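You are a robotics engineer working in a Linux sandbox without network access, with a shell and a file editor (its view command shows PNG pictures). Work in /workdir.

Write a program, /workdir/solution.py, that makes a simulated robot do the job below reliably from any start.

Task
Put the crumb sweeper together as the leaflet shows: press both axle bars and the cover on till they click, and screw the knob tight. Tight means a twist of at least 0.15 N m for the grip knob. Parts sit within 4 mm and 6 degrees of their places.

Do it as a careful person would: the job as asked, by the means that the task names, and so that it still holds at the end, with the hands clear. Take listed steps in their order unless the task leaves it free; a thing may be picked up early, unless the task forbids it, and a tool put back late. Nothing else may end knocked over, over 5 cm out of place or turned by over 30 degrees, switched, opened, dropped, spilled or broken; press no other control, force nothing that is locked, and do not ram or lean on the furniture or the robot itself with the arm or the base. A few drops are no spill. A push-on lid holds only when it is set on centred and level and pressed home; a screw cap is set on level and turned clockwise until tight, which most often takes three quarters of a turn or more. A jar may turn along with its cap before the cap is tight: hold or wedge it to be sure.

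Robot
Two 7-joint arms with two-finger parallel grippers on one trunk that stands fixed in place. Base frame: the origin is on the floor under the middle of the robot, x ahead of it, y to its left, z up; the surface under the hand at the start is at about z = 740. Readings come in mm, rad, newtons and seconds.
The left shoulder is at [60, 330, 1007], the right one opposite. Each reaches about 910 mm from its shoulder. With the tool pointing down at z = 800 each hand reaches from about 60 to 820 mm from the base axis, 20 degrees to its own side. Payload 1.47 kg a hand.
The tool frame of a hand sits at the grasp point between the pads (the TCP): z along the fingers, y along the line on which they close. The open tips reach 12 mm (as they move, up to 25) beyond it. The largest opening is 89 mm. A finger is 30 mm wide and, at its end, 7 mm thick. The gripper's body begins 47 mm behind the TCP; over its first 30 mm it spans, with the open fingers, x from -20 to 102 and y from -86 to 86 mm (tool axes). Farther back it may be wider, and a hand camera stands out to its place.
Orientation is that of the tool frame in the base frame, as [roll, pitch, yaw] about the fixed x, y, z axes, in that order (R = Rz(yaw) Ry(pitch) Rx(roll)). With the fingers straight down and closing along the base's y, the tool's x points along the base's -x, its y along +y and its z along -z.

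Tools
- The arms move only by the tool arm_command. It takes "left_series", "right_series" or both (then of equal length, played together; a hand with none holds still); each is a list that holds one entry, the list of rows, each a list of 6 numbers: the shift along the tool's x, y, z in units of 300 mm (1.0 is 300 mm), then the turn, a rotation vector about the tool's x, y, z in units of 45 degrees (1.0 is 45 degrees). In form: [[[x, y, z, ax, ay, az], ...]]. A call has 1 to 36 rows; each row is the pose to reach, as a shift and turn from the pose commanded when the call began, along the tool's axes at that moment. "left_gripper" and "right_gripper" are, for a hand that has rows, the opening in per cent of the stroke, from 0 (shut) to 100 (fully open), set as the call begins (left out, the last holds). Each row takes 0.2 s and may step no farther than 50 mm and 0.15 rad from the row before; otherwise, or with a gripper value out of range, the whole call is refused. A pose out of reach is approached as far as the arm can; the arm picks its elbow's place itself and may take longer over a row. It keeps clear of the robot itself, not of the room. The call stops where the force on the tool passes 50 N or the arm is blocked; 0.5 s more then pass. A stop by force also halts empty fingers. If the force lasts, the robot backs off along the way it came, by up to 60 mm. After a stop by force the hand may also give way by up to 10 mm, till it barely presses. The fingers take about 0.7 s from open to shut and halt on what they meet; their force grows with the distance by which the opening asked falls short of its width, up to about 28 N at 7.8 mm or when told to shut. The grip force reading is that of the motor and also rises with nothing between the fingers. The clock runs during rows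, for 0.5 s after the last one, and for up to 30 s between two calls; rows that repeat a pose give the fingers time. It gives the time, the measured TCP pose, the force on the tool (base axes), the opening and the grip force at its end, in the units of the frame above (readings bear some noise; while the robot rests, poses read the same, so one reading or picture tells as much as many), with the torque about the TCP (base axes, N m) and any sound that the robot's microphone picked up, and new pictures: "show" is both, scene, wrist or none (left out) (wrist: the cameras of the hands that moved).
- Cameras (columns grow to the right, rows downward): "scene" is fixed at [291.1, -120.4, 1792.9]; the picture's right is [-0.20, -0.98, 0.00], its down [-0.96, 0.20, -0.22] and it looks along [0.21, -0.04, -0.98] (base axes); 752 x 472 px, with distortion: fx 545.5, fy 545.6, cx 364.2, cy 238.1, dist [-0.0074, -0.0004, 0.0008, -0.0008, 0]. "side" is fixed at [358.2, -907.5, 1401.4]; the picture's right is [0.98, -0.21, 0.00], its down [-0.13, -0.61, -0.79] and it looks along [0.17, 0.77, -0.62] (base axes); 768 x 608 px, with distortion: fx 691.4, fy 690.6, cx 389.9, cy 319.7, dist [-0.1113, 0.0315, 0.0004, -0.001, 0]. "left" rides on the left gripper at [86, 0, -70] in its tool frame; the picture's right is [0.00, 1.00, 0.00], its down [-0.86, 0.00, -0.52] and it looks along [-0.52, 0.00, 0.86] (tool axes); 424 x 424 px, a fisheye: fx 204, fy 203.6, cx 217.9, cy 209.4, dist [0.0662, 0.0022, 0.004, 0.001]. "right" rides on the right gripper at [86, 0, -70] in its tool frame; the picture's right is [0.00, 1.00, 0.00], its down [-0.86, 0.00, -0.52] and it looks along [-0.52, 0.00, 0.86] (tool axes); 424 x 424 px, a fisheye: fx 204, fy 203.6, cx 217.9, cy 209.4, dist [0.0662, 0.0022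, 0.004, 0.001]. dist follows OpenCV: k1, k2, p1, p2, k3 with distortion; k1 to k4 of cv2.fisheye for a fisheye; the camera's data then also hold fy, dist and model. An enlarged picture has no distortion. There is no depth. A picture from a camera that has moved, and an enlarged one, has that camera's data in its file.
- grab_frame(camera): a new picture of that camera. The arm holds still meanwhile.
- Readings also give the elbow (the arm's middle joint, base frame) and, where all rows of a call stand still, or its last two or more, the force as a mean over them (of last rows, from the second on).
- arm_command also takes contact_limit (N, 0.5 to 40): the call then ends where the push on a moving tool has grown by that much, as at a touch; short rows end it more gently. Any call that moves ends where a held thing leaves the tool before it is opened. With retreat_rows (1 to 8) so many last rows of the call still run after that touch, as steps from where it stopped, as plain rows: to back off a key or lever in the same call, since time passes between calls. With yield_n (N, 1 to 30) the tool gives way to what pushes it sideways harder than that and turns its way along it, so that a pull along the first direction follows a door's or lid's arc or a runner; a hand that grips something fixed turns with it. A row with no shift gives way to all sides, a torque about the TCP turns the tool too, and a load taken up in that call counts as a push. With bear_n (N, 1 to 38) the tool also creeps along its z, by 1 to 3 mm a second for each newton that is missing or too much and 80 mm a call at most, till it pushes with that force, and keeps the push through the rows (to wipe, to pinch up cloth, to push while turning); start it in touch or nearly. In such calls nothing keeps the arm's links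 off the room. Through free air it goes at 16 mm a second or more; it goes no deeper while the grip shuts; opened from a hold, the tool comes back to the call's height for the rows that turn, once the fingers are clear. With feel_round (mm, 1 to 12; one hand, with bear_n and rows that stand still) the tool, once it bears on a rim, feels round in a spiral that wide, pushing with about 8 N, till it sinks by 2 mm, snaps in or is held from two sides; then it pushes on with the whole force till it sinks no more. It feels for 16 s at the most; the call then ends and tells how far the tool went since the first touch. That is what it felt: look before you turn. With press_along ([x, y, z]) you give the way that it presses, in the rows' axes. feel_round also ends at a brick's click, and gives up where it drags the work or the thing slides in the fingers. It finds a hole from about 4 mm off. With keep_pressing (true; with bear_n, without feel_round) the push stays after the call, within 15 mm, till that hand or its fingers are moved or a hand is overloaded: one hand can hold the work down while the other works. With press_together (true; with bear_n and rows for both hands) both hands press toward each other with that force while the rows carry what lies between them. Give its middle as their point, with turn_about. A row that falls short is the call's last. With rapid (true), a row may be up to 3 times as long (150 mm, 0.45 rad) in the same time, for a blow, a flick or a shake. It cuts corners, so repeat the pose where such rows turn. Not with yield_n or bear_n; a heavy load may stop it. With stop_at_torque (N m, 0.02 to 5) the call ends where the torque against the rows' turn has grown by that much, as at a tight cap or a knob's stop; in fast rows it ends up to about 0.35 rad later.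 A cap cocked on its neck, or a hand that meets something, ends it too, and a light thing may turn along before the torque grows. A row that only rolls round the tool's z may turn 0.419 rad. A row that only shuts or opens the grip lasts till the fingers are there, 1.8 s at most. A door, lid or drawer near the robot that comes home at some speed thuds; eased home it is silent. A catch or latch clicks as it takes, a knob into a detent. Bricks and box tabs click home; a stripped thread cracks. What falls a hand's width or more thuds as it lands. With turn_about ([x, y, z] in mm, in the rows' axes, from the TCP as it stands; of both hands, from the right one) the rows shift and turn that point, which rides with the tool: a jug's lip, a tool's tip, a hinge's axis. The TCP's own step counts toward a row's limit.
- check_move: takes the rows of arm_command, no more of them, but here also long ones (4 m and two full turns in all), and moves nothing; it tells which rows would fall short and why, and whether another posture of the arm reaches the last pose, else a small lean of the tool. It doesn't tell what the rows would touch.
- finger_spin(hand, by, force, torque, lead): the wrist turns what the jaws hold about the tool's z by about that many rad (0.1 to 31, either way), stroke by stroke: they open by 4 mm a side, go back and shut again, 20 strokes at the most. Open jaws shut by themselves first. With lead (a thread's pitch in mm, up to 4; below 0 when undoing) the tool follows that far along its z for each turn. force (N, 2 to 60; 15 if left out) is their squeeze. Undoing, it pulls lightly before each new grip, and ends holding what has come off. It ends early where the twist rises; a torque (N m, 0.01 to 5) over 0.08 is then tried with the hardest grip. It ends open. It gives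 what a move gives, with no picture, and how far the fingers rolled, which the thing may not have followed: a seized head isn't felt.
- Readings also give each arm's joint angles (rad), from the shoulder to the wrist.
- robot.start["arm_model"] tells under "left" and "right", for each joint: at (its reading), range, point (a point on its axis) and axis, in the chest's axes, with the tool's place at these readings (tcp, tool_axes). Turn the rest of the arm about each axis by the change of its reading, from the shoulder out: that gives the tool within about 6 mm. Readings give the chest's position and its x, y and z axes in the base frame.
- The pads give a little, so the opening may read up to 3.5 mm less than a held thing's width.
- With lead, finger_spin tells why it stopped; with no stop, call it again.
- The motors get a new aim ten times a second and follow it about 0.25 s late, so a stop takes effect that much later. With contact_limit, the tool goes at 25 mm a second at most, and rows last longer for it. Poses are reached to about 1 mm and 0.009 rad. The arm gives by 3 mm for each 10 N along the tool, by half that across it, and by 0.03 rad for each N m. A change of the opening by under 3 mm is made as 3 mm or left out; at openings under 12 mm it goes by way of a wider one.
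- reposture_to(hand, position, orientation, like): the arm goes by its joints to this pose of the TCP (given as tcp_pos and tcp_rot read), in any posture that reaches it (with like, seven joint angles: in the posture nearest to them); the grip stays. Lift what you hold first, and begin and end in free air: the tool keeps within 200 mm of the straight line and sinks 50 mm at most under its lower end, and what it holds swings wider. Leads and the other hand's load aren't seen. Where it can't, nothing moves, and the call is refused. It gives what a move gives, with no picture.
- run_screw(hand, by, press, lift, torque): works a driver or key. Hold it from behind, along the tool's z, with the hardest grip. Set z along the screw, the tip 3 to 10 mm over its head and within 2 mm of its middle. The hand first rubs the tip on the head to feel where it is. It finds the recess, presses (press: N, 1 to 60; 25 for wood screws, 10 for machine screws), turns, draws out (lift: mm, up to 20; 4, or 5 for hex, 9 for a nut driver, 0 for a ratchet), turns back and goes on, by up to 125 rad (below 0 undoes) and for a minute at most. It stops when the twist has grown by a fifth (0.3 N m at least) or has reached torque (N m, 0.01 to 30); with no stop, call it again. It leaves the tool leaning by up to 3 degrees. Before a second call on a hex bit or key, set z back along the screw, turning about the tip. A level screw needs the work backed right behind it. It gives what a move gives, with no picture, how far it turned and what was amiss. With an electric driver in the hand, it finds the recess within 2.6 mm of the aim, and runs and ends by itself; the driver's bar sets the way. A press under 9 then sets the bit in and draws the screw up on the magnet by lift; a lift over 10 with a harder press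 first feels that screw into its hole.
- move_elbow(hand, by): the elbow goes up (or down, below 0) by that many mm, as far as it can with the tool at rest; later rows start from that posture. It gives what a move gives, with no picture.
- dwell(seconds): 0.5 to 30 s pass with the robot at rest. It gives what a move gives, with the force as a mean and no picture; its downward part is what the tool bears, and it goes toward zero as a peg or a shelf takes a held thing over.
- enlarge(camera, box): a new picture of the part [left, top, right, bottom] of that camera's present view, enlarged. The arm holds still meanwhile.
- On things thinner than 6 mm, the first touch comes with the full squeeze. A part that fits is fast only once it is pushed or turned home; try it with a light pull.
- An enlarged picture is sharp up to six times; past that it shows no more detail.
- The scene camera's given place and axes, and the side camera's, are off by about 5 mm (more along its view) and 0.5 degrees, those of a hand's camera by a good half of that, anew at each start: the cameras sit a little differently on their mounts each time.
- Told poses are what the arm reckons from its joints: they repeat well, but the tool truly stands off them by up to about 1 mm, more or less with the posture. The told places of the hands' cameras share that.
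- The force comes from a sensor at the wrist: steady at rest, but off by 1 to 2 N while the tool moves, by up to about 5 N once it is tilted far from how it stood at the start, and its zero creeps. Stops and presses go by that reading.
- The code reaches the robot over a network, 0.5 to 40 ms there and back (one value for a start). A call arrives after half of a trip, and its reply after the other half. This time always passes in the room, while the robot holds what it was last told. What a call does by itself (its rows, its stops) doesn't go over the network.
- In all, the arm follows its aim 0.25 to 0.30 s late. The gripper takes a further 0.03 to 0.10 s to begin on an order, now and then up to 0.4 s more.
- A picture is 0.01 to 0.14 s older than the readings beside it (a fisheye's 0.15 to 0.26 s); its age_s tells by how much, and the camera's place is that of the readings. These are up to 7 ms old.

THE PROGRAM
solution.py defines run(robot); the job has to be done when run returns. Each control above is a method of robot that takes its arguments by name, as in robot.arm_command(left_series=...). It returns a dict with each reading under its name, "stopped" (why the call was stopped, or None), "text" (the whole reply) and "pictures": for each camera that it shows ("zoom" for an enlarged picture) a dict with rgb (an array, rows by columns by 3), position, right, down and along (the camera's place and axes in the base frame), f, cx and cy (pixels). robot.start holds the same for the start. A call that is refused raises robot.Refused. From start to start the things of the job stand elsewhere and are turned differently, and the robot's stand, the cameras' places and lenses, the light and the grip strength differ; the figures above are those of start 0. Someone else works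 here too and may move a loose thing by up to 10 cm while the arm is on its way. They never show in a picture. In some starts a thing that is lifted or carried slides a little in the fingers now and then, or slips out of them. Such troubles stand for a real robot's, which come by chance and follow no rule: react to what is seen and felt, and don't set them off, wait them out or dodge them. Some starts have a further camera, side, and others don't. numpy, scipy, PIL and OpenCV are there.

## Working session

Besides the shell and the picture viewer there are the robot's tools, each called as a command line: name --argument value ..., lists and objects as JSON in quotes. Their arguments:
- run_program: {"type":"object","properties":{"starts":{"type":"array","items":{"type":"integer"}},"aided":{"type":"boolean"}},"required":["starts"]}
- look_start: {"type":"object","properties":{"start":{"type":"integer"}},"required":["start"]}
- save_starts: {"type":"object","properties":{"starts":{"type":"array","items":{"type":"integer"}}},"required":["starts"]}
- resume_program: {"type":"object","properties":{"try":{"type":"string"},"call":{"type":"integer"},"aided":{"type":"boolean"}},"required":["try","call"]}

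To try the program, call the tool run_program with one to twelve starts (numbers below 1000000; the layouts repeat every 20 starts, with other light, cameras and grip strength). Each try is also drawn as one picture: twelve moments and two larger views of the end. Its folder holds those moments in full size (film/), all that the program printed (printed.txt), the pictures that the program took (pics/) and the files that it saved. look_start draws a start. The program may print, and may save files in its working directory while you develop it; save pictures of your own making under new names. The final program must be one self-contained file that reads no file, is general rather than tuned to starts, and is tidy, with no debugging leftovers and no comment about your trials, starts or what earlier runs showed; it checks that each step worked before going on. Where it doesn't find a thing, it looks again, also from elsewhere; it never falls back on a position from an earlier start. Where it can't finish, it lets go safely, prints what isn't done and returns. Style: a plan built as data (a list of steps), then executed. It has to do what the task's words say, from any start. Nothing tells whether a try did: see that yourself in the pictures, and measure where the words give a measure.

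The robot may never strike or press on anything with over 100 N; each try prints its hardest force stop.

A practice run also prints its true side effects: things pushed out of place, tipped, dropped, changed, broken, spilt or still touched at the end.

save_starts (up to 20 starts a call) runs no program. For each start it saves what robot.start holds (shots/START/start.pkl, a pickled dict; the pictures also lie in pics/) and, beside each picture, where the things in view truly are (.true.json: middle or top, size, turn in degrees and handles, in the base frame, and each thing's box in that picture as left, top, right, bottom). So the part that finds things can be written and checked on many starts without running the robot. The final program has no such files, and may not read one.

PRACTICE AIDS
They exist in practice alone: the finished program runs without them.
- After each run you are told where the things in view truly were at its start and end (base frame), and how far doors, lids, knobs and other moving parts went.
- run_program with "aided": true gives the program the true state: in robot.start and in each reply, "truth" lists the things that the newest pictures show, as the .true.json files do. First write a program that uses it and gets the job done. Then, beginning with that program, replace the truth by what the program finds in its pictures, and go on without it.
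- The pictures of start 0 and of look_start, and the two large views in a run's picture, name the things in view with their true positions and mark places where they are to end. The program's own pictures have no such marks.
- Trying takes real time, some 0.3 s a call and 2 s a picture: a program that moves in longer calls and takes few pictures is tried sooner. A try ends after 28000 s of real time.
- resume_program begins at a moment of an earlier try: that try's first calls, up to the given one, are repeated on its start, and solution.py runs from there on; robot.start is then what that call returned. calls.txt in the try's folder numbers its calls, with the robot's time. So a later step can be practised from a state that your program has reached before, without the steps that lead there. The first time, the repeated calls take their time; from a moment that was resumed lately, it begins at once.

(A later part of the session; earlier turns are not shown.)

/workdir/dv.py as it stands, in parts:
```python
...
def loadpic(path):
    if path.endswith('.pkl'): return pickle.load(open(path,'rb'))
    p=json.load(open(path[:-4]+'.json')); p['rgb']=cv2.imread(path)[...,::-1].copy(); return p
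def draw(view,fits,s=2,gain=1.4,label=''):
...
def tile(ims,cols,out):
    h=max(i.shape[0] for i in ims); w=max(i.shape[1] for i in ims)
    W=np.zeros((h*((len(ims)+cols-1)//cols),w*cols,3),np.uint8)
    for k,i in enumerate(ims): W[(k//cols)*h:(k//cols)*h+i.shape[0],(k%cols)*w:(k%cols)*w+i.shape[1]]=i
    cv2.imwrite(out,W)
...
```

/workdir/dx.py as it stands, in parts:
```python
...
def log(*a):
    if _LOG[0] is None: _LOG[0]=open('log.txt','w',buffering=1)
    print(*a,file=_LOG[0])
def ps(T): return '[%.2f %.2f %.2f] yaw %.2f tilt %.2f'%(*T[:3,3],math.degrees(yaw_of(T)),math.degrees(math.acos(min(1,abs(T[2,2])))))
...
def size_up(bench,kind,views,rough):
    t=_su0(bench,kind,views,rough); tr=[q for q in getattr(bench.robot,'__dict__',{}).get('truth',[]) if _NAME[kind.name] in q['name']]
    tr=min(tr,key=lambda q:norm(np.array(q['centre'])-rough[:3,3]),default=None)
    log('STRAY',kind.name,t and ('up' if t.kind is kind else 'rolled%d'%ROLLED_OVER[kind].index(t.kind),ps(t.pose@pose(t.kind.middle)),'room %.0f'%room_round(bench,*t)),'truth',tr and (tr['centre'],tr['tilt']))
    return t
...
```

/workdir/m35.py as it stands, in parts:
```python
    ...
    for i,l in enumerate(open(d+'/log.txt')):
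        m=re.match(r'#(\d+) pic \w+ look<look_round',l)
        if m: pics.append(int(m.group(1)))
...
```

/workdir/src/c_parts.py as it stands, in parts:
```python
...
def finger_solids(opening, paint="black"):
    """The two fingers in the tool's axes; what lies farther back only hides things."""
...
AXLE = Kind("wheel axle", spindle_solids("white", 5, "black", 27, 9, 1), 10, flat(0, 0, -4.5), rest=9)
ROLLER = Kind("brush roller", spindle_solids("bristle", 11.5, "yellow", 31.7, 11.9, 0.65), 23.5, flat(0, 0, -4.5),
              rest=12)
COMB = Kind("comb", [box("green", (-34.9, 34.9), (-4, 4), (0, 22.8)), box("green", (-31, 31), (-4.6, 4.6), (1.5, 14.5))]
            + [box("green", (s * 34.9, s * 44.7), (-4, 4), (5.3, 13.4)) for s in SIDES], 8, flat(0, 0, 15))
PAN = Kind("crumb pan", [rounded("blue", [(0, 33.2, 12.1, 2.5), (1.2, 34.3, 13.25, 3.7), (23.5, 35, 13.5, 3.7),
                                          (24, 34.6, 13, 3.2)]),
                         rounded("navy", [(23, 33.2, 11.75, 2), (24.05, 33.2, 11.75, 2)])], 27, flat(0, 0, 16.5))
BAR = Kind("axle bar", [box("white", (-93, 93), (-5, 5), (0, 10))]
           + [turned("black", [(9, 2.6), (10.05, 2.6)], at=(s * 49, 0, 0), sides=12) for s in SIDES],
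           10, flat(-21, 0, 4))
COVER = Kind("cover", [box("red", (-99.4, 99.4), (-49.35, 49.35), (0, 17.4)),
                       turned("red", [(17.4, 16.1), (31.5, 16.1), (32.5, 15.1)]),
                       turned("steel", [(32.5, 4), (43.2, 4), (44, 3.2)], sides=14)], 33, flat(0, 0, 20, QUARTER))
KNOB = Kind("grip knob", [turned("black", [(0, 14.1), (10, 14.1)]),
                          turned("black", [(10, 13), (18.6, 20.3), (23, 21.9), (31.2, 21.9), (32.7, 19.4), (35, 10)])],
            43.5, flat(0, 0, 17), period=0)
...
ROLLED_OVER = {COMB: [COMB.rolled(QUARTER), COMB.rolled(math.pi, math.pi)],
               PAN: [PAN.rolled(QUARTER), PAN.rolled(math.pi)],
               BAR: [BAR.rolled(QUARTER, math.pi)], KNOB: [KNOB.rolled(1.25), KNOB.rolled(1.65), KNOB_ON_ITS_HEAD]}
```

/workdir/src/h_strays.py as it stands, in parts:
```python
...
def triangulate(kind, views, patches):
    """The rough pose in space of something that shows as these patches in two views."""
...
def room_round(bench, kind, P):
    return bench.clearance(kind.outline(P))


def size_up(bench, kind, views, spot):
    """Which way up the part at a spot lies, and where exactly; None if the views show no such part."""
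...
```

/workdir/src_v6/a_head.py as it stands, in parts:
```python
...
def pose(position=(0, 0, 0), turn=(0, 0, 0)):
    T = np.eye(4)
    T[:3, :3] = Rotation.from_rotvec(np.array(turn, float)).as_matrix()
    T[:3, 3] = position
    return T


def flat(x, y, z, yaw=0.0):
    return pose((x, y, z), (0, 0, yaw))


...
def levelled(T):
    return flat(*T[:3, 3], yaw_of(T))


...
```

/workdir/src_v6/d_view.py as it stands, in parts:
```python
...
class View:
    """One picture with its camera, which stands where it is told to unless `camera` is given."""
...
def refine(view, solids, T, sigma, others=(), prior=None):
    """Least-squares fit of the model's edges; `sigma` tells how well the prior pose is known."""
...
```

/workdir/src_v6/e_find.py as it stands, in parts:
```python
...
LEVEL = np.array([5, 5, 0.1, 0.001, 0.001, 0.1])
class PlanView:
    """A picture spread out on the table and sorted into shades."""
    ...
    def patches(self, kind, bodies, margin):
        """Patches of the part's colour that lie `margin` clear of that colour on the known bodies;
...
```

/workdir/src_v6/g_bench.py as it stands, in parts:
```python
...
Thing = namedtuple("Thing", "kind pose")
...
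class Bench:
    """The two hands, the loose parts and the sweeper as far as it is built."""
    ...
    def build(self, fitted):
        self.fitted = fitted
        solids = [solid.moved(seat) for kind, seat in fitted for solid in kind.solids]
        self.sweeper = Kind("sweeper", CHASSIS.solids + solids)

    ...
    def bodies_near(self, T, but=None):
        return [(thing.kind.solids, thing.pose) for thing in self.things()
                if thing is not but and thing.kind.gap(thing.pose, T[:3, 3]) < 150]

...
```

```bash
cd /workdir; sed -n 226,335p runs/042_start225/log.txt | cut -c1-175
```

```text
      fit lay_in [-48.90 0.08 3.01] yaw 90.15 tilt 0.02 sup 0.95 n 62
      AGREE 0.95
== PICK axle bar right lean 0
#146 223s travel<approach<pick r [650.60 -171.60 819.90] yaw 72.59 tilt 0.15 F [ 0.1  0.3 -0.4] T [-0.04  0.01  0.01] o 28.1 q7 -1.24
#147 pic right look<sight<pick
      fit fit_on_table [653.52 -146.05 739.58] yaw 72.03 tilt 0.00 sup 1.00 n 216
#148 225s pick<pick<fetch r [647.20 -165.50 782.80] yaw 72.08 tilt 0.15 F [ 0.  -0.1 -0.1] T [0.03 0.02 0.02] o 28.1 q7 -1.24
#149 pic right look<sight<pick
      fit fit_on_table [656.45 -142.77 739.59] yaw 74.03 tilt 0.00 sup 0.21 n 271
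SETBACK the axle bar is not where it was
#150 228s rise<free_hand<run r [647.50 -165.90 813.40] yaw 72.08 tilt 0.15 F [ 0.1  0.  -0.4] T [-0.01  0.03  0.01] o 28.1 q7 -1.22
== PICK axle bar right lean 0
#151 230s travel<approach<pick r [673.70 -141.00 819.40] yaw 71.22 tilt 0.31 F [0.1 0.  0. ] T [0.01 0.03 0.  ] o 28.1 q7 -1.16
#152 pic right look<sight<pick
      fit fit_on_table [696.47 -97.40 739.61] yaw 71.32 tilt 0.00 sup 0.81 n 340
#153 232s pick<pick<fetch r [689.70 -116.90 783.20] yaw 71.22 tilt 0.31 F [ 0.   0.3 -0.2] T [-0.05  0.01  0.  ] o 28.1 q7 -1.13
#154 pic right look<sight<pick
      fit fit_on_table [698.10 -91.99 739.61] yaw 71.38 tilt 0.00 sup 0.82 n 272
#155 233s pick<pick<fetch r [691.50 -111.70 779.70] yaw 71.22 tilt 0.31 F [ 0.  -0.1  0. ] T [0.02 0.   0.01] o 28.1 q7 -1.12
#156 234s lower<grasp<pick r [691.50 -112.00 769.00] yaw 71.22 tilt 0.31 F [-0.1  0.3 -0.1] T [-0.04 -0.01  0.  ] o 28.1 q7 -1.12
#157 235s grip<grasp<pick r [691.50 -112.00 768.90] yaw 71.22 tilt 0.31 F [ 0.   0.2 -0.3] T [-0.02  0.    0.  ] o 10.0 q7 -1.12
#158 237s grasp<pick<pick r [691.90 -111.40 788.90] yaw 71.22 tilt 0.31 F [-0.2  0.4 -0.3] T [-0.07 -0.02 -0.01] o 10.0 q7 -1.12
#159 240s travel<convey<put_in r [523.30 -170.50 830.60] yaw 89.61 tilt 0.45 F [ 0.   0.1 -0.5] T [-0.01  0.   -0.01] o 10.0 q7 -1.40
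#160 pic right look<measure<put_in
      fit measure_held [-0.16 -0.05 -4.17] yaw 0.04 tilt 5.54 sup 0.64 n 204
      fit measure_sweeper [540.29 -151.04 739.27] yaw 89.52 tilt 0.09 sup 0.74 n 474
#161 242s put_in<lay_in<run r [499.80 -169.00 836.60] yaw 89.38 tilt 5.62 F [-0.1  0.1 -0.4] T [-0.02 -0.01  0.02] o 10.0 q7 -1.22
#162 243s put_in<lay_in<run r [499.30 -168.10 805.60] yaw 89.38 tilt 5.62 F [0.2 0.1 0.1] T [-0.03  0.04  0.  ] o 10.0 q7 -1.25
#163 pic right look<measure<put_in
      fit measure_held [-0.09 -0.07 -4.68] yaw -0.07 tilt 5.18 sup 0.68 n 212
      fit measure_sweeper [540.59 -151.19 739.17] yaw 89.50 tilt 0.08 sup 0.69 n 310
#164 245s settle<put_in<lay_in r [499.50 -168.70 806.50] yaw 89.50 tilt 4.93 F [ 0.   0.2 -0.5] T [-0.05  0.01  0.01] o 10.0 q7 -1.26
#165 246s lower<put_in<lay_in r [499.70 -168.70 801.60] yaw 89.50 tilt 4.93 F [ 0.4  0.2 -0.1] T [-0.05  0.07  0.01] o 10.0 q7 -1.27 STOP row 4 (
#166 247s bear<put_in<lay_in r [500.50 -168.70 799.70] yaw 89.38 tilt 4.41 F [-0.3 -0.1  3.4] T [0.28 0.01 0.03] o 10.0 q7 -1.28
      BEAR axle bar [0.36 39.86 25.20] yaw -0.19 tilt 0.85 contact [ 78.79 -21.53]
#167 248s rise<put_in<lay_in r [499.60 -169.50 804.80] yaw 89.50 tilt 4.99 F [ 0.2  0.2 -0.4] T [-0.04  0.03  0.  ] o 10.0 q7 -1.27
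#168 249s put_in<lay_in<run r [499.60 -169.50 804.70] yaw 89.50 tilt 4.99 F [ 0.2  0.1 -0.5] T [-0.03  0.03  0.  ] o 10.0 q7 -1.27
#169 pic right look<measure<put_in
      fit measure_held [-0.15 -0.08 -4.06] yaw -0.15 tilt 6.60 sup 0.69 n 212
      fit measure_sweeper [540.53 -150.74 739.12] yaw 89.31 tilt 0.07 sup 0.77 n 293
#170 251s settle<put_in<lay_in r [499.80 -167.70 805.00] yaw 89.38 tilt 6.82 F [-0.1  0.  -0.3] T [-0.02 -0.02  0.01] o 10.0 q7 -1.23
#171 252s lower<put_in<lay_in r [499.50 -167.50 802.10] yaw 89.38 tilt 6.70 F [-0.1  0.  -0.3] T [-0.01 -0.01  0.01] o 10.0 q7 -1.23 STOP row 3 (
#172 254s bear<put_in<lay_in r [500.00 -167.50 800.30] yaw 89.38 tilt 6.19 F [ 0.  -0.4  3.3] T [0.21 0.02 0.  ] o 10.0 q7 -1.24
      BEAR axle bar [-0.12 40.12 25.94] yaw -0.05 tilt 0.55 contact [46.98 10.1 ]
#173 255s rise<put_in<lay_in r [499.20 -168.00 805.20] yaw 89.38 tilt 6.82 F [ 0.1  0.1 -0.7] T [-0.05  0.01  0.  ] o 10.0 q7 -1.22
#174 256s put_in<lay_in<run r [498.40 -167.60 805.30] yaw 89.38 tilt 6.82 F [ 0.2  0.1 -0.5] T [-0.04  0.02  0.  ] o 10.0 q7 -1.22
#175 pic right look<measure<put_in
      fit measure_held [-0.26 -0.10 -3.03] yaw -0.19 tilt 7.41 sup 0.67 n 206
      fit measure_sweeper [540.58 -150.50 739.48] yaw 89.12 tilt 0.14 sup 0.74 n 327
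#176 257s settle<put_in<lay_in r [498.70 -166.50 805.30] yaw 89.38 tilt 7.33 F [-0.2  0.2 -0.4] T [-0.06 -0.02  0.01] o 10.0 q7 -1.21
#177 258s lower<put_in<lay_in r [498.80 -166.20 801.00] yaw 89.38 tilt 7.22 F [-0.2  0.4 -0.4] T [-0.06 -0.02  0.  ] o 10.0 q7 -1.22 STOP row 4 (
#178 260s bear<put_in<lay_in r [499.10 -167.00 798.90] yaw 89.61 tilt 6.70 F [-0.6  0.2  3.6] T [0.26 0.05 0.05] o 10.0 q7 -1.23
      BEAR axle bar [-0.35 41.26 25.07] yaw 0.30 tilt 0.85 contact [64.47 15.59]
#179 261s rise<put_in<lay_in r [498.60 -168.00 804.20] yaw 89.38 tilt 7.33 F [ 0.2 -0.1 -0.2] T [ 0.    0.04 -0.01] o 10.0 q7 -1.21
#180 262s put_in<lay_in<run r [500.50 -167.20 804.20] yaw 89.38 tilt 7.33 F [ 0.2  0.1 -0.6] T [-0.03  0.02  0.01] o 10.0 q7 -1.21
#181 pic right look<measure<put_in
      fit measure_held [-0.29 -0.06 -2.68] yaw -0.18 tilt 8.72 sup 0.63 n 209
      fit measure_sweeper [540.84 -150.55 739.34] yaw 89.10 tilt 0.10 sup 0.74 n 301
#182 264s settle<put_in<lay_in r [500.70 -166.30 804.10] yaw 89.44 tilt 8.59 F [-0.1  0.2 -0.6] T [-0.05 -0.02  0.  ] o 10.0 q7 -1.19
#183 265s settle<put_in<lay_in r [500.90 -165.50 804.00] yaw 89.44 tilt 8.59 F [ 0.   0.1 -0.6] T [-0.03  0.   -0.01] o 10.0 q7 -1.19
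#184 266s lower<put_in<lay_in r [501.30 -165.20 799.20] yaw 89.44 tilt 8.48 F [ 0.2 -0.2 -0.4] T [-0.01  0.02  0.02] o 10.0 q7 -1.19 STOP row 5 (
#185 268s bear<put_in<lay_in r [501.70 -165.50 796.30] yaw 89.50 tilt 8.31 F [-0.6 -0.8  3.4] T [0.19 0.06 0.07] o 10.0 q7 -1.20
      BEAR axle bar [0.29 38.90 22.50] yaw 0.24 tilt 0.52 contact [41.1   5.41]
#186 269s rise<release<lay_in r [501.00 -166.00 796.50] yaw 89.32 tilt 8.37 F [0.9 0.5 2.2] T [ 0.18  0.   -0.04] o 10.0 q7 -1.19
#187 270s grip<release<lay_in r [500.10 -166.30 795.70] yaw 89.32 tilt 8.48 F [-0.1  0.2  0. ] T [-0.04 -0.02  0.  ] o 15.7 q7 -1.19
#188 271s rise<release<lay_in r [500.30 -161.20 830.10] yaw 89.32 tilt 8.37 F [ 0.3  0.3 -0.1] T [-0.05  0.04  0.  ] o 15.7 q7 -1.16
#189 pic right look<lay_in<run
      fit measure_sweeper [541.63 -150.10 738.20] yaw 88.77 tilt 0.23 sup 0.51 n 571
      fit lay_in [0.01 40.73 20.00] yaw -0.21 tilt 0.01 sup 0.45 n 220
      AGREE 0.78
#190 273s hover<press_home<run r [501.00 -150.90 827.70] yaw 88.81 tilt 0.27 F [ 0.   0.1 -0.2] T [-0.02  0.    0.01] o 0.0 q7 -1.29
#191 274s hover<press_home<run r [500.40 -149.90 813.10] yaw 88.92 tilt 0.31 F [ 0.1  0.2 -0.2] T [-0.03  0.01  0.01] o 0.0 q7 -1.31
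#192 276s press_home<run<run r [501.20 -149.90 802.60] yaw 88.92 tilt 0.31 F [-0.1  0.1  0.7] T [-0.06  0.01  0.  ] o 0.0 q7 -1.32
#193 276s lower<press_home<run r [501.40 -149.40 802.40] yaw 88.92 tilt 0.31 F [-0.2  0.4  0.2] T [-0.02 -0.01  0.02] o 0.0 q7 -1.32 STOP row 3 (
#194 278s bear<press_home<run r [502.70 -149.80 802.30] yaw 88.81 tilt 0.23 F [-0.7 -0.7  5.4] T [-0.06  0.02  0.  ] o 0.0 q7 -1.32
#195 279s rise<press_home<run r [501.20 -149.50 837.70] yaw 88.81 tilt 0.15 F [ 0.   0.3 -0.5] T [-0.04 -0.02  0.01] o 0.0 q7 -1.27
SETBACK the axle bar does not click
#196 281s rise<free_hand<run r [501.00 -150.20 867.40] yaw 88.81 tilt 0.15 F [ 0.  -0.2 -0.4] T [ 0.03 -0.01  0.  ] o 0.0 q7 -1.24
#197 286s travel<park<use r [380.00 -520.50 999.90] yaw -60.28 tilt 0.31 F [ 0.1  0.2 -0.5] T [-0.04  0.    0.01] o 0.0 q7 0.74
#198 pic scene overviews<find_stray<recover
#199 pic side overviews<find_stray<recover
#200 292s travel<approach<look_round r [567.50 -188.90 869.10] yaw 89.73 tilt 0.21 F [-0.1  0.2 -0.3] T [-0.04 -0.02  0.01] o 40.0 q7 -1.42
#201 pic right look<look_round<find_stray
      fit measure_sweeper [541.16 -150.48 738.99] yaw 88.87 tilt 0.07 sup 0.63 n 496
#202 294s travel<approach<look_round r [447.20 -187.00 869.90] yaw 89.61 tilt 0.09 F [ 0.1  0.3 -0.4] T [-0.03  0.02  0.  ] o 40.0 q7 -1.19
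#203 pic right look<look_round<find_stray
      fit measure_sweeper [540.79 -150.94 738.81] yaw 89.16 tilt 0.05 sup 0.64 n 505
STRAY axle bar ('up', '[503.42 -129.26 770.21] yaw -91.38 tilt 26.53', 'room 0') truth None
#204 306s travel<approach<take_up r [515.40 -70.30 841.80] yaw -91.62 tilt 26.62 F [-0.9  0.7 -0.1] T [-0.1  -0.11  0.05] o 18.1 q7 1.80
#205 306s take_up<recover<fetch r [515.70 -70.90 808.80] yaw -91.62 tilt 26.68 F [-0.9  0.2 -0.1] T [-0.03 -0.11  0.02] o 18.1 q7 1.78
#206 308s lower<grasp<take_up r [515.60 -70.80 791.70] yaw -91.62 tilt 26.62 F [-0.9  0.7  0. ] T [-0.1  -0.13  0.04] o 18.1 q7 1.77
#207 310s grip<grasp<take_up r [515.50 -70.80 791.80] yaw -91.39 tilt 26.56 F [-1.4  0.8  0.1] T [-0.12 -0.09  0.02] o 10.0 q7 1.77
#208 311s grasp<take_up<recover r [516.10 -70.40 811.30] yaw -91.33 tilt 26.62 F [-1.   0.6 -0.2] T [-0.08 -0.13  0.04] o 10.0 q7 1.77
#209 319s travel<convey<set_down r [419.90 -58.70 794.30] yaw 90.18 tilt 0.15 F [-0.1  0.1 -0.7] T [-0.03 -0.03  0.  ] o 10.0 q7 -0.96
#210 322s lower<set_down<set_aside r [420.60 -58.90 767.90] yaw 90.18 tilt 0.23 F [-0.4  0.  -0.2] T [-0.06 -0.07 -0.01] o 10.0 q7 -0.96 STOP row 12 
#211 323s grip<release<set_down r [420.60 -58.90 767.90] yaw 90.18 tilt 0.12 F [-0.3  0.1 -0.4] T [-0.02 -0.06  0.  ] o 15.7 q7 -0.96
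#212 325s rise<release<set_down r [419.80 -58.90 803.10] yaw 90.18 tilt 0.12 F [-0.1  0.3 -0.1] T [-0.04  0.    0.  ] o 15.7 q7 -0.95
#213 330s travel<park<use r [378.90 -520.10 999.20] yaw -60.10 tilt 0.09 F [-0.1  0.3 -0.2] T [-0.06 -0.01 -0.01] o 15.7 q7 0.65
#214 pic scene overviews<find_stray<recover
#215 pic side overviews<find_stray<recover
#216 336s travel<approach<look_round l [360.40 30.60 869.00] yaw -90.07 tilt 0.21 F [-0.1  0.2 -0.5] T [-0.03 -0.02  0.  ] o 39.7 q7 -0.79
#217 pic left look<look_round<find_stray
      fit measure_sweeper [543.37 -147.86 739.52] yaw 89.44 tilt 0.02 sup 0.65 n 170
      fit fit_on_table [499.50 77.89 739.55] yaw 102.85 tilt 0.00 sup 0.94 n 160
#218 338s travel<approach<look_round l [480.00 30.70 869.20] yaw -90.07 tilt 0.21 F [-0.2 -0.2 -0.5] T [ 0.03 -0.03  0.  ] o 39.7 q7 -0.95
#219 pic left look<look_round<find_stray
      fit measure_sweeper [542.45 -148.88 739.72] yaw 89.37 tilt 0.03 sup 0.74 n 275
      fit fit_on_table [499.82 76.57 739.61] yaw 102.56 tilt 0.00 sup 0.98 n 147
STRAY axle bar ('up', '[421.16 -2.33 744.59] yaw 90.13 tilt 0.02', 'room 64') truth None
#220 345s travel<approach<take_up l [420.10 18.30 818.30] yaw -90.07 tilt 0.21 F [ 0.   0.  -0.4] T [ 0.01 -0.01  0.  ] o 17.6 q7 -0.84
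```

```bash
cd /workdir; cat dv.py | head -60; cat mont.py
```

```text
# development helpers
import glob,pickle,json,sys,time
for f in sorted(glob.glob('/workdir/src/*.py')):
    exec(compile(open(f).read(),f,'exec'))
np.set_printoptions(precision=2,suppress=True,linewidth=170)
def loadpic(path):
    if path.endswith('.pkl'): return pickle.load(open(path,'rb'))
    p=json.load(open(path[:-4]+'.json')); p['rgb']=cv2.imread(path)[...,::-1].copy(); return p
def draw(view,fits,s=2,gain=1.4,label=''):
    im=cv2.resize(np.clip(view.rgb[...,::-1]*float(gain),0,255).astype(np.uint8),None,fx=s,fy=s,interpolation=cv2.INTER_CUBIC)
    for f in fits:
        if f is None or f.points is None: continue
        px=view.project(carry(f.pose,f.points)); m=((px-f.targets)*f.across).sum(1)
        for p,e,w in zip(px,m,f.weights):
            col=(0,255,0) if (w>0 and abs(e)<1) else ((0,200,255) if w>0 else (0,0,255))
            cv2.circle(im,tuple(np.round(((p+.5)*s-.5)*16).astype(int)),12,col,-1,cv2.LINE_AA,4)
    cv2.putText(im,label,(4,14),0,0.5,(0,255,255))
    return im
def tile(ims,cols,out):
    h=max(i.shape[0] for i in ims); w=max(i.shape[1] for i in ims)
    W=np.zeros((h*((len(ims)+cols-1)//cols),w*cols,3),np.uint8)
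    for k,i in enumerate(ims): W[(k//cols)*h:(k//cols)*h+i.shape[0],(k%cols)*w:(k%cols)*w+i.shape[1]]=i
    cv2.imwrite(out,W)
def ps(T): return '[%.2f %.2f %.2f] yaw %.2f tilt %.2f'%(*T[:3,3],math.degrees(yaw_of(T)),math.degrees(math.acos(min(1,abs(T[2,2])))))

NAMES={'wheel axle':AXLE,'brush roller':ROLLER,'brush comb':COMB,'crumb pan':PAN,'axle bar':BAR,'sweeper cover':COVER,'grip knob':KNOB,'sweeper chassis':CHASSIS}
def truepose(t):
    k=NAMES[t['name']]; return k,flat(*t['centre'][:2],740+k.rest,math.radians(t['yaw']+(90 if k in(AXLE,ROLLER,COMB,PAN) else 0)))
def allthings(s):
    out={}
    for c in ('scene','side','left','right'):
        try: L=json.load(open(f'/workdir/shots/{s}/pics/000_{c}.true.json'))['things']
        except FileNotFoundError: continue
        for t in L: out[(t['name'],tuple(t['centre']))]=t
    return list(out.values())
import sys
from PIL import Image, ImageDraw
def mont(files,out,cols,scale=1.0):
    ims=[Image.open(f).convert('RGB') for f in files]
    ims=[i.resize((int(i.width*scale),int(i.height*scale)),Image.LANCZOS) for i in ims]
    w=max(i.width for i in ims); h=max(i.height for i in ims)
    W=Image.new('RGB',(w*cols,h*((len(ims)+cols-1)//cols)))
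    for k,i in enumerate(ims):
        ImageDraw.Draw(i).text((3,3),files[k].split('/')[-1],fill=(255,255,0))
        W.paste(i,((k%cols)*w,(k//cols)*h))
    W.save(out)
if __name__=='__main__':
    mont(sys.argv[4:],sys.argv[1],int(sys.argv[2]),float(sys.argv[3]))
```

```bash
cd /workdir; cat > m40.py <<'P'
from dv import *
def V(run,n):
    p=loadpic(f'runs/{run}/c{n:03d}.pkl')
    if 'tcp' in p: return p,View(p,p['tcp']@p['mount'],[(finger_solids(p['open'],'unknown'),p['tcp'])])
    return p,View(p)
if __name__=='__main__':
    ims=[]
    for n,P in ((149,flat(656.45,-142.77,739.6,math.radians(74))),(152,flat(696.47,-97.40,739.61,math.radians(71.32))),(154,flat(698.10,-91.99,739.61,math.radians(71.38)))):
        p,v=V('042_start225',n); f=refine(v,BAR.solids,P,LEVEL); ims.append(draw(v,[f],1.5,label=str(n)))
        print(n,[(d,round(refine(v,BAR.solids,P@flat(d,0,0),LEVEL).support,2)) for d in range(-40,61,5)])
    p,v=V('042_start225',160); ims.append(draw(v,[],1.5))
    tile(ims,2,'v/a.png')
P
python3 m40.py
```

```text
149 [(-40, 0.16), (-35, 0.16), (-30, 0.18), (-25, 0.18), (-20, 0.18), (-15, 0.21), (-10, 0.21), (-5, 0.2), (0, 0.22), (5, 0.23), (10, 0.23), (15, 0.25), (20, 0.24), (25, 0.26), (30, 0.23), (35, 0.24), (40, 0.24), (45, 0.25), (50, 0.25), (55, 0.25), (60, 0.27)]
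152 [(-40, 0.62), (-35, 0.64), (-30, 0.67), (-25, 0.68), (-20, 0.72), (-15, 0.74), (-10, 0.77), (-5, 0.78), (0, 0.81), (5, 0.83), (10, 0.86), (15, 0.9), (20, 0.9), (25, 1.0), (30, 1.0), (35, 0.93), (40, 0.92), (45, 0.92), (50, 0.93), (55, 0.95), (60, 0.94)]
154 [(-40, 0.62), (-35, 0.65), (-30, 0.7), (-25, 0.7), (-20, 0.7), (-15, 0.73), (-10, 0.75), (-5, 0.8), (0, 0.82), (5, 0.84), (10, 0.85), (15, 0.91), (20, 1.0), (25, 1.0), (30, 0.88), (35, 0.89), (40, 0.9), (45, 0.89), (50, 0.88), (55, 0.89), (60, 0.92)]
```

View /workdir/v/a.png

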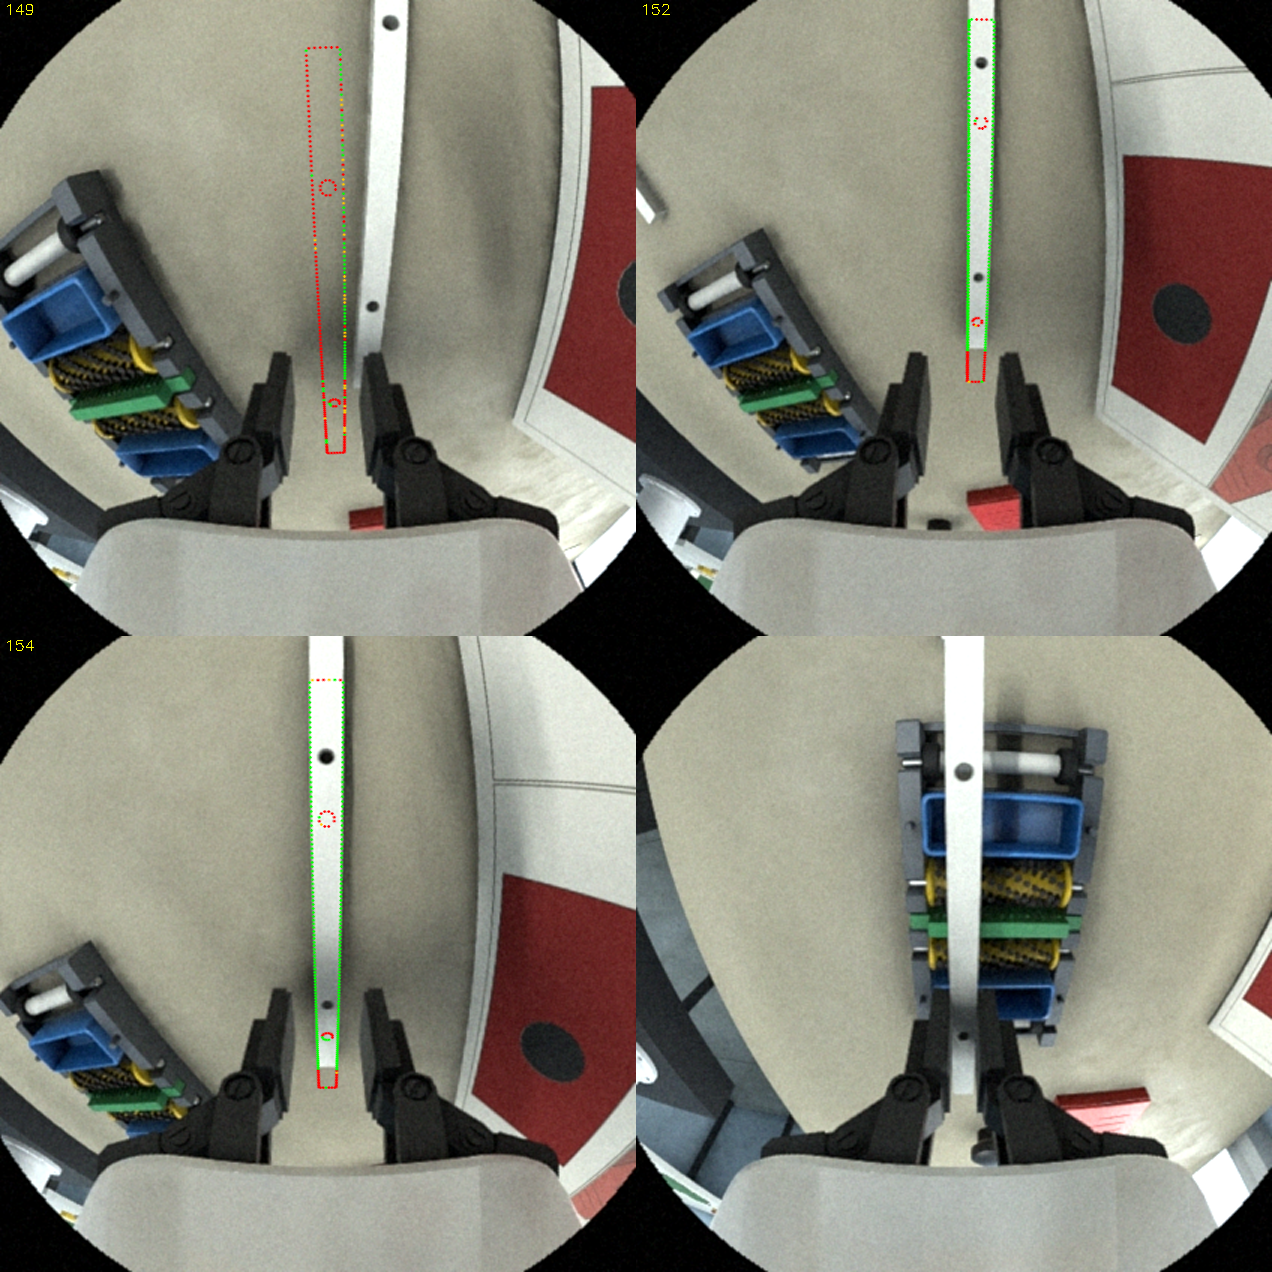

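```bash
cd /workdir; sed -n 464,490p runs/042_start225/log.txt | cut -c1-175; echo ...; sed -n 556,601p runs/042_start225/log.txt | cut -c1-200
```

```text
#329 526s put_in<lay_in<run l [501.30 -126.50 801.40] yaw -90.36 tilt 0.15 F [-0.3  0.3 -0.6] T [-0.05 -0.05  0.01] o 10.0 q7 -0.56
#330 pic left look<measure<put_in
      fit measure_held [0.26 0.10 -0.76] yaw 0.02 tilt 0.30 sup 1.00 n 193
      fit measure_sweeper [541.76 -147.94 739.65] yaw 89.35 tilt 0.12 sup 0.88 n 335
#331 528s settle<put_in<lay_in l [501.30 -126.60 801.50] yaw -90.36 tilt 0.15 F [-0.2  0.3 -0.6] T [-0.04 -0.03  0.01] o 10.0 q7 -0.56
#332 530s lower<put_in<lay_in l [501.10 -127.00 791.40] yaw -90.36 tilt 0.12 F [0.1 0.2 0.3] T [-0.02 -0.06  0.  ] o 10.0 q7 -0.55 STOP row 7 (
#333 531s bear<put_in<lay_in l [501.30 -127.50 791.10] yaw -90.41 tilt 0.21 F [-0.4  0.4  4. ] T [ 0.02 -0.1   0.01] o 10.0 q7 -0.55
      BEAR axle bar [-1.32 40.41 21.56] yaw -179.75 tilt 0.29 contact [-30.65  14.34]
#334 532s rise<release<lay_in l [501.30 -127.70 791.10] yaw -90.41 tilt 0.12 F [-0.2  0.4  2.1] T [ 0.   -0.06  0.01] o 10.0 q7 -0.55
#335 533s grip<release<lay_in l [501.00 -127.10 791.50] yaw -90.41 tilt 0.15 F [-0.3  0.3  2.3] T [ 0.01 -0.04  0.01] o 15.9 q7 -0.55
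#336 534s rise<release<lay_in l [500.80 -126.90 825.50] yaw -90.41 tilt 0.12 F [ 0.   0.2 -0.6] T [-0.02  0.    0.01] o 15.9 q7 -0.56
#337 pic left look<lay_in<run
      fit measure_sweeper [544.40 -149.99 739.71] yaw 88.80 tilt 0.13 sup 0.92 n 479
      fit lay_in [0.14 41.04 19.86] yaw 0.02 tilt 0.14 sup 1.00 n 221
      AGREE 0.89
#338 536s hover<press_home<run l [503.40 -149.30 828.90] yaw -90.87 tilt 0.12 F [-0.2  0.3 -0.6] T [-0.04 -0.03  0.01] o 0.0 q7 -0.56
#339 537s hover<press_home<run l [503.80 -149.70 814.20] yaw -90.87 tilt 0.12 F [-0.2  0.3 -0.6] T [-0.04 -0.03  0.01] o 0.0 q7 -0.56
#340 538s press_home<run<run l [503.60 -149.60 803.00] yaw -90.87 tilt 0.12 F [ 0.   0.2 -0.5] T [-0.03 -0.01  0.01] o 0.0 q7 -0.56
#341 540s lower<press_home<run l [503.70 -149.70 793.90] yaw -90.87 tilt 0.12 F [0.  0.3 0.5] T [-0.05  0.02  0.  ] o 0.0 q7 -0.55 STOP row 6 (
#342 542s bear<press_home<run l [504.30 -150.10 793.90] yaw -90.87 tilt 0.09 F [-1.   1.4  5.5] T [0.01 0.02 0.01] o 0.0 q7 -0.55
#343 543s bear<press_home<run l [504.80 -151.00 793.90] yaw -90.93 tilt 0.34 F [-2.1  3.2 13.5] T [ 0.1   0.08 -0.01] o 0.0 q7 -0.55
#344 545s bear<press_home<run l [505.70 -152.00 793.70] yaw -90.81 tilt 0.51 F [-3.7  4.6 21.3] T [0.23 0.09 0.04] o 0.0 q7 -0.55
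#345 547s bear<press_home<run l [506.80 -153.90 793.70] yaw -90.81 tilt 0.94 F [-4.   5.6 29.7] T [0.35 0.09 0.07] o 0.0 q7 -0.55
#346 548s bear<press_home<run l [506.80 -153.90 793.70] yaw -90.81 tilt 0.94 F [-5.9  8.1 34.4] T [0.4  0.14 0.04] o 0.0 q7 -0.55
#347 550s rise<press_home<run l [503.20 -149.80 820.90] yaw -90.99 tilt 0.29 F [-0.2  0.2 -0.5] T [-0.02 -0.04  0.01] o 0.0 q7 -0.56
SETBACK the axle bar does not click
#348 551s rise<free_hand<run l [503.50 -149.40 851.60] yaw -90.87 tilt 0.29 F [-0.1  0.2 -0.5] T [-0.03 -0.02  0.01] o 0.0 q7 -0.58
...
#396 pic left look<measure<put_in
      fit measure_held [-0.09 0.09 -0.33] yaw -0.01 tilt 0.48 sup 0.91 n 188
      fit measure_sweeper [545.82 -151.82 739.18] yaw 88.59 tilt 0.06 sup 0.87 n 443
#397 648s put_in<lay_in<run l [504.90 -130.30 830.60] yaw -91.21 tilt 0.66 F [-0.1  0.1 -0.7] T [-0.01 -0.01  0.01] o 10.0 q7 -0.70
#398 650s put_in<lay_in<run l [505.10 -130.40 799.80] yaw -91.21 tilt 0.66 F [-0.3  0.2 -0.5] T [-0.03 -0.06  0.01] o 10.0 q7 -0.70
#399 pic left look<measure<put_in
      fit measure_held [-0.18 0.10 -0.48] yaw 0.00 tilt 0.44 sup 0.92 n 182
      fit measure_sweeper [545.46 -151.47 739.70] yaw 88.55 tilt 0.13 sup 0.87 n 324
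#400 652s settle<put_in<lay_in l [505.30 -130.50 800.80] yaw -91.21 tilt 0.66 F [-0.1  0.  -0.5] T [ 0.01 -0.03  0.01] o 10.0 q7 -0.70
#401 653s settle<put_in<lay_in l [505.00 -129.10 800.50] yaw -91.21 tilt 0.66 F [-0.1  0.  -0.4] T [ 0.   -0.03  0.01] o 10.0 q7 -0.70
#402 654s lower<put_in<lay_in l [505.30 -130.20 791.40] yaw -91.21 tilt 0.69 F [0.  0.2 0.4] T [ 0.01 -0.07  0.01] o 10.0 q7 -0.69 STOP row 7 (
#403 656s bear<put_in<lay_in l [505.40 -130.60 791.20] yaw -91.21 tilt 0.69 F [-1.4  1.7  4.5] T [ 0.03 -0.06  0.01] o 10.0 q7 -0.69
      BEAR axle bar [-0.66 40.44 21.65] yaw -179.76 tilt 0.39 contact [-15.25   7.18]
#404 657s rise<release<lay_in l [505.50 -130.60 791.30] yaw -91.21 tilt 0.69 F [-0.6  0.9  2.4] T [ 0.03 -0.05  0.03] o 10.0 q7 -0.69
#405 658s grip<release<lay_in l [504.70 -129.90 790.10] yaw -91.21 tilt 0.69 F [ 0.   0.2 -0.5] T [-0.03 -0.02  0.01] o 15.9 q7 -0.69
#406 659s rise<release<lay_in l [505.00 -130.40 824.50] yaw -91.21 tilt 0.69 F [-0.1  0.  -0.3] T [-0.01 -0.03  0.01] o 15.9 q7 -0.70
#407 pic left look<lay_in<run
      fit measure_sweeper [547.67 -152.25 739.26] yaw 88.22 tilt 0.01 sup 0.91 n 482
      fit lay_in [-0.22 40.99 19.96] yaw -0.01 tilt 0.10 sup 1.00 n 218
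      AGREE 0.92
#408 661s hover<press_home<run l [506.50 -151.90 828.20] yaw -91.67 tilt 0.27 F [ 0.1  0.3 -0.4] T [-0.05  0.01  0.01] o 0.0 q7 -0.69
#409 662s hover<press_home<run l [507.20 -151.80 813.40] yaw -91.67 tilt 0.36 F [-0.2  0.2 -0.3] T [-0.04 -0.04  0.01] o 0.0 q7 -0.69
#410 664s press_home<run<run l [506.60 -151.70 802.30] yaw -91.67 tilt 0.24 F [ 0.1  0.3 -0.4] T [-0.03  0.    0.01] o 0.0 q7 -0.69
#411 665s lower<press_home<run l [506.70 -152.40 793.80] yaw -91.67 tilt 0.24 F [-0.3  0.1  0.4] T [-0.01 -0.06  0.01] o 0.0 q7 -0.68 STOP row 6 (
#412 667s bear<press_home<run l [507.60 -152.20 793.80] yaw -91.62 tilt 0.32 F [0.  0.6 4.2] T [-0.02 -0.01  0.01] o 0.0 q7 -0.68
#413 668s bear<press_home<run l [508.20 -152.90 793.90] yaw -91.62 tilt 0.38 F [-2.9  3.  13.7] T [0.12 0.08 0.04] o 0.0 q7 -0.68
#414 670s bear<press_home<run l [509.90 -155.10 793.90] yaw -91.62 tilt 0.80 F [-2.9  3.4 21.3] T [0.19 0.09 0.02] o 0.0 q7 -0.68
#415 672s bear<press_home<run l [510.10 -155.30 793.90] yaw -91.62 tilt 0.91 F [-6.   7.1 28.8] T [0.34 0.14 0.03] o 0.0 q7 -0.68
#416 673s bear<press_home<run l [510.20 -155.20 794.10] yaw -91.62 tilt 0.84 F [-2.1  1.9  8.6] T [0.27 0.09 0.04] o 0.0 q7 -0.68 STOP row 2 (the force on the tool passed its limit at 50 N (the readin
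#417 674s rise<press_home<run l [510.00 -155.30 833.20] yaw -91.62 tilt 0.91 F [-0.1  0.1 -0.6] T [-0.01 -0.03  0.01] o 0.0 q7 -0.68
SETBACK the axle bar does not click
#418 675s rise<free_hand<run l [510.20 -155.40 863.40] yaw -91.62 tilt 0.91 F [-0.2  0.3 -0.6] T [-0.04 -0.04  0.01] o 0.0 q7 -0.69
#419 706s travel<park<use l [379.70 520.00 999.80] yaw 60.22 tilt 0.15 F [-0.1 -0.1 -0.6] T [ 0.01 -0.02  0.01] o 0.0 q7 0.64
#420 pic scene overviews<find_stray<recover
#421 pic side overviews<find_stray<recover
#422 712s travel<approach<look_round r [572.10 -188.00 871.40] yaw 88.92 tilt 0.02 F [ 0.2 -0.3 -0.3] T [0.04 0.   0.  ] o 40.0 q7 -1.28
#423 pic right look<look_round<find_stray
      fit measure_sweeper [549.63 -156.64 739.20] yaw 87.68 tilt 0.05 sup 0.65 n 543
#424 714s travel<approach<look_round r [452.00 -186.00 870.30] yaw 88.87 tilt 0.34 F [ 0.3 -0.1 -0.2] T [0.01 0.03 0.01] o 40.0 q7 -1.20
#425 pic right look<look_round<find_stray
      fit measure_sweeper [549.92 -157.16 738.93] yaw 87.76 tilt 0.10 sup 0.72 n 513
STRAY axle bar ('up', '[509.24 -156.26 764.06] yaw -92.02 tilt 0.11', 'room 0') truth None
#426 724s travel<approach<take_up r [509.50 -134.70 839.80] yaw -92.02 tilt 0.31 F [ 0.2 -0.3 -0.4] T [0.04 0.02 0.01] o 18.1 q7 2.00
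#427 724s take_up<recover<fetch r [510.40 -135.20 808.80] yaw -92.02 tilt 0.39 F [ 0.4  0.1 -0.1] T [-0.02  0.02  0.  ] o 18.1 q7 2.00
#428 726s lower<grasp<take_up r [510.40 -135.30 794.10] yaw -92.13 tilt 0.31 F [ 0.4 -0.2  0. ] T [0.02 0.04 0.01] o 18.1 q7 1.98 STOP row 6 (
SETBACK the fingers met something at the axle bar
```

```bash
cd /workdir; cat > m41.py <<'P'
from m40 import *
run='042_start112'
ims=[]
for n in (299,301,309,311,323,325):
    p,v=V(run,n); ims.append(draw(v,[],1,label=str(n)))
tile(ims,3,'v/a.png')
P
python3 m41.py; n=$(grep -n DROPPED runs/042_start220/log.txt | cut -d: -f1); tail -n +$n runs/042_start220/log.txt | grep "STRAY\|SETB" | cut -c1-120 | uniq -c | head -40
```

```text
      1 SETBACK injected
      7 STRAY grip knob None truth None
      1 STRAY grip knob ('rolled0', '[539.49 -154.85 761.57] yaw -154.48 tilt 0.00', 'room 0') truth None
      1 SETBACK the fingers have missed the grip knob
      6 STRAY grip knob None truth None
      1 STRAY grip knob ('rolled0', '[544.13 -165.91 761.32] yaw 91.56 tilt 0.00', 'room 0') truth None
      1 SETBACK the fingers have missed the grip knob
      6 STRAY grip knob None truth None
      1 SETBACK the grip knob is not to be seen
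      8 STRAY grip knob None truth None
      1 SETBACK the grip knob is not to be seen
      6 STRAY grip knob None truth None
      1 STRAY grip knob ('rolled0', '[544.18 -89.56 761.58] yaw 87.66 tilt 0.00', 'room 0') truth None
      1 SETBACK the fingers have missed the grip knob
      7 STRAY grip knob None truth None
      1 STRAY grip knob ('rolled0', '[541.39 -158.97 761.07] yaw 89.40 tilt 0.00', 'room 0') truth None
      1 SETBACK the fingers have missed the grip knob
      8 STRAY grip knob None truth None
      1 SETBACK the grip knob is not to be seen
      9 STRAY grip knob None truth None
      1 SETBACK the grip knob is not to be seen
```

View /workdir/v/a.png

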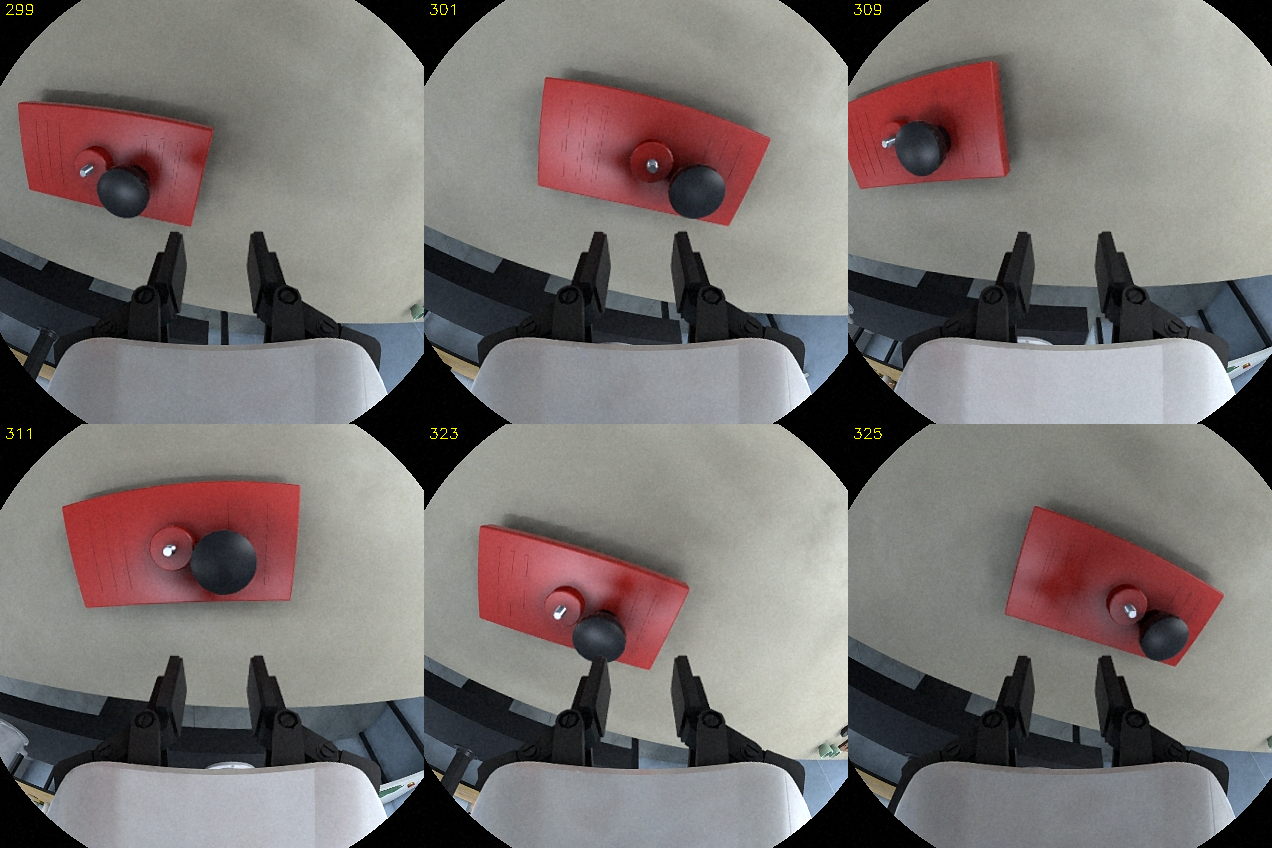

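```bash
cd /workdir; cat > m42.py <<'P'
from m40 import *
import re as _re
KN={k.name:k for k in (AXLE,ROLLER,COMB,PAN,BAR,COVER,KNOB)}
def bench_of(p):
    b=Bench.__new__(Bench); b.loose=[Thing(KN[n],T) for n,T in p['loose']]; b.chassis=p['chassis']; b.leaflet=p['leaflet']; b.table=None
    b.build([Thing(KN[n],T) for n,T in p['fitted']])
    class H: table_z=p['table_z']
    b.active=H; return b
def case(run,a,c):
    pa,va=V(run,a); pb,vb=V(run,c); b=bench_of(pb)
    over=(pa['tcp']+pb['tcp'])/2@flat(40,0,120)
    return b,[va,vb],levelled(over)
def cases(runs):
    for f in runs:
        run=f.split('/')[-2]; pics=[]
        for l in open(f):
            m=_re.match(r'#(\d+) pic \w+ look<look_round',l)
            if m: pics.append(int(m[1]))
            m=_re.match(r'STRAY (.*?) (None|\(.*?\)) truth (.*)',l)
            if m: yield run,pics[-2],pics[-1],KN[m[1]],m[2],m[3]
if __name__=='__main__':
    for a,c in ((299,301),(309,311),(323,325)):
        b,views,spot=case('042_start112',a,c); print(ps(spot)); others=b.bodies_near(spot)
        pp=[[p for p in PlanView(v).patches(KNOB,others,4)] for v in views]
        print([[p[:2,3] for p in q] for q in pp])
        if all(pp): print('tri',ps(triangulate(KNOB,views,[q[0] for q in pp])))
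P
python3 m42.py
```

```text
[572.47 -278.86 749.90] yaw 19.60 tilt 0.00
[[array([ 509.42, -251.67]), array([ 325.59, -398.32]), array([ 603.38, -211.97])], [array([ 306.99, -300.82]), array([ 525.78, -295.89]), array([322.53, -54.61])]]
tri [542.60 -258.43 863.38] yaw 170.66 tilt 0.00
[531.69 -327.18 749.85] yaw 4.18 tilt 0.00
[[array([ 531.58, -225.54])], [array([ 535.1 , -272.74])]]
tri [545.97 -270.55 804.07] yaw 81.85 tilt 0.00
[573.82 -229.01 749.69] yaw 25.61 tilt 0.00
[[array([ 508.38, -273.49]), array([ 599.78, -182.38])], [array([ 309.65, -274.71]), array([315.9, -28.5]), array([ 528.3 , -316.28])]]
tri [549.15 -226.78 872.04] yaw 131.24 tilt 0.00
```

```bash
cd /workdir; nproc; cat > m43.py <<'P'
from m42 import *
import multiprocessing as mp
def one(c):
    run,a,d,kind,old,truth=c; kind=KN[kind]
    try: b,views,spot=case(run,a,d)
    except Exception as e: return None
    t0=time.time(); t=size_up(b,kind,views,spot)
    if t is None: return c,None,time.time()-t0
    return c,('up' if t.kind is kind else 'rolled%d'%ROLLED_OVER[kind].index(t.kind),t.pose@pose(t.kind.middle),room_round(b,*t)),time.time()-t0
if __name__=='__main__':
    cv2.setNumThreads(1)
    cs=[(r,a,c,k.name,o,t) for r,a,c,k,o,t in cases(sorted(glob.glob('runs/0[2-9]*/log.txt')))]
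    print(len(cs))
    if len(sys.argv)>1:
        with mp.Pool(int(sys.argv[2])) as p: res=p.map(one,cs,1)
        pickle.dump(res,open(sys.argv[1],'wb'))
P
python3 m43.py; for f in runs/0[2-9]*/log.txt; do c=$(grep -c STRAY $f); [ $c -gt 0 ] && echo -n "$(basename $(dirname $f)):$c "; done
```

```text
2
419
021_start10:2 021_start11:9 021_start3:41 021_start8:12 022_start10:2 023_start10:8 023_start11:18 023_start3:18 023_start8:1 026_start10:22 026_start16:6 026_start5:15 026_start8:4 027_start152:1 028_start14:16 028_start16:17 028_start5:10 028_start7:13 029_start145:3 037_start219:1 039_start219:3 040_start200:10 041_start101:2 041_start102:17 041_start105:2 041_start106:2 041_start108:2 041_start110:1 041_start112:4 041_start116:3 041_start200:33 041_start219:1 042_start101:3 042_start112:24 042_start116:2 042_start219:4 042_start220:63 042_start221:2 042_start222:1 042_start223:2 042_start224:2 042_start225:17 
```

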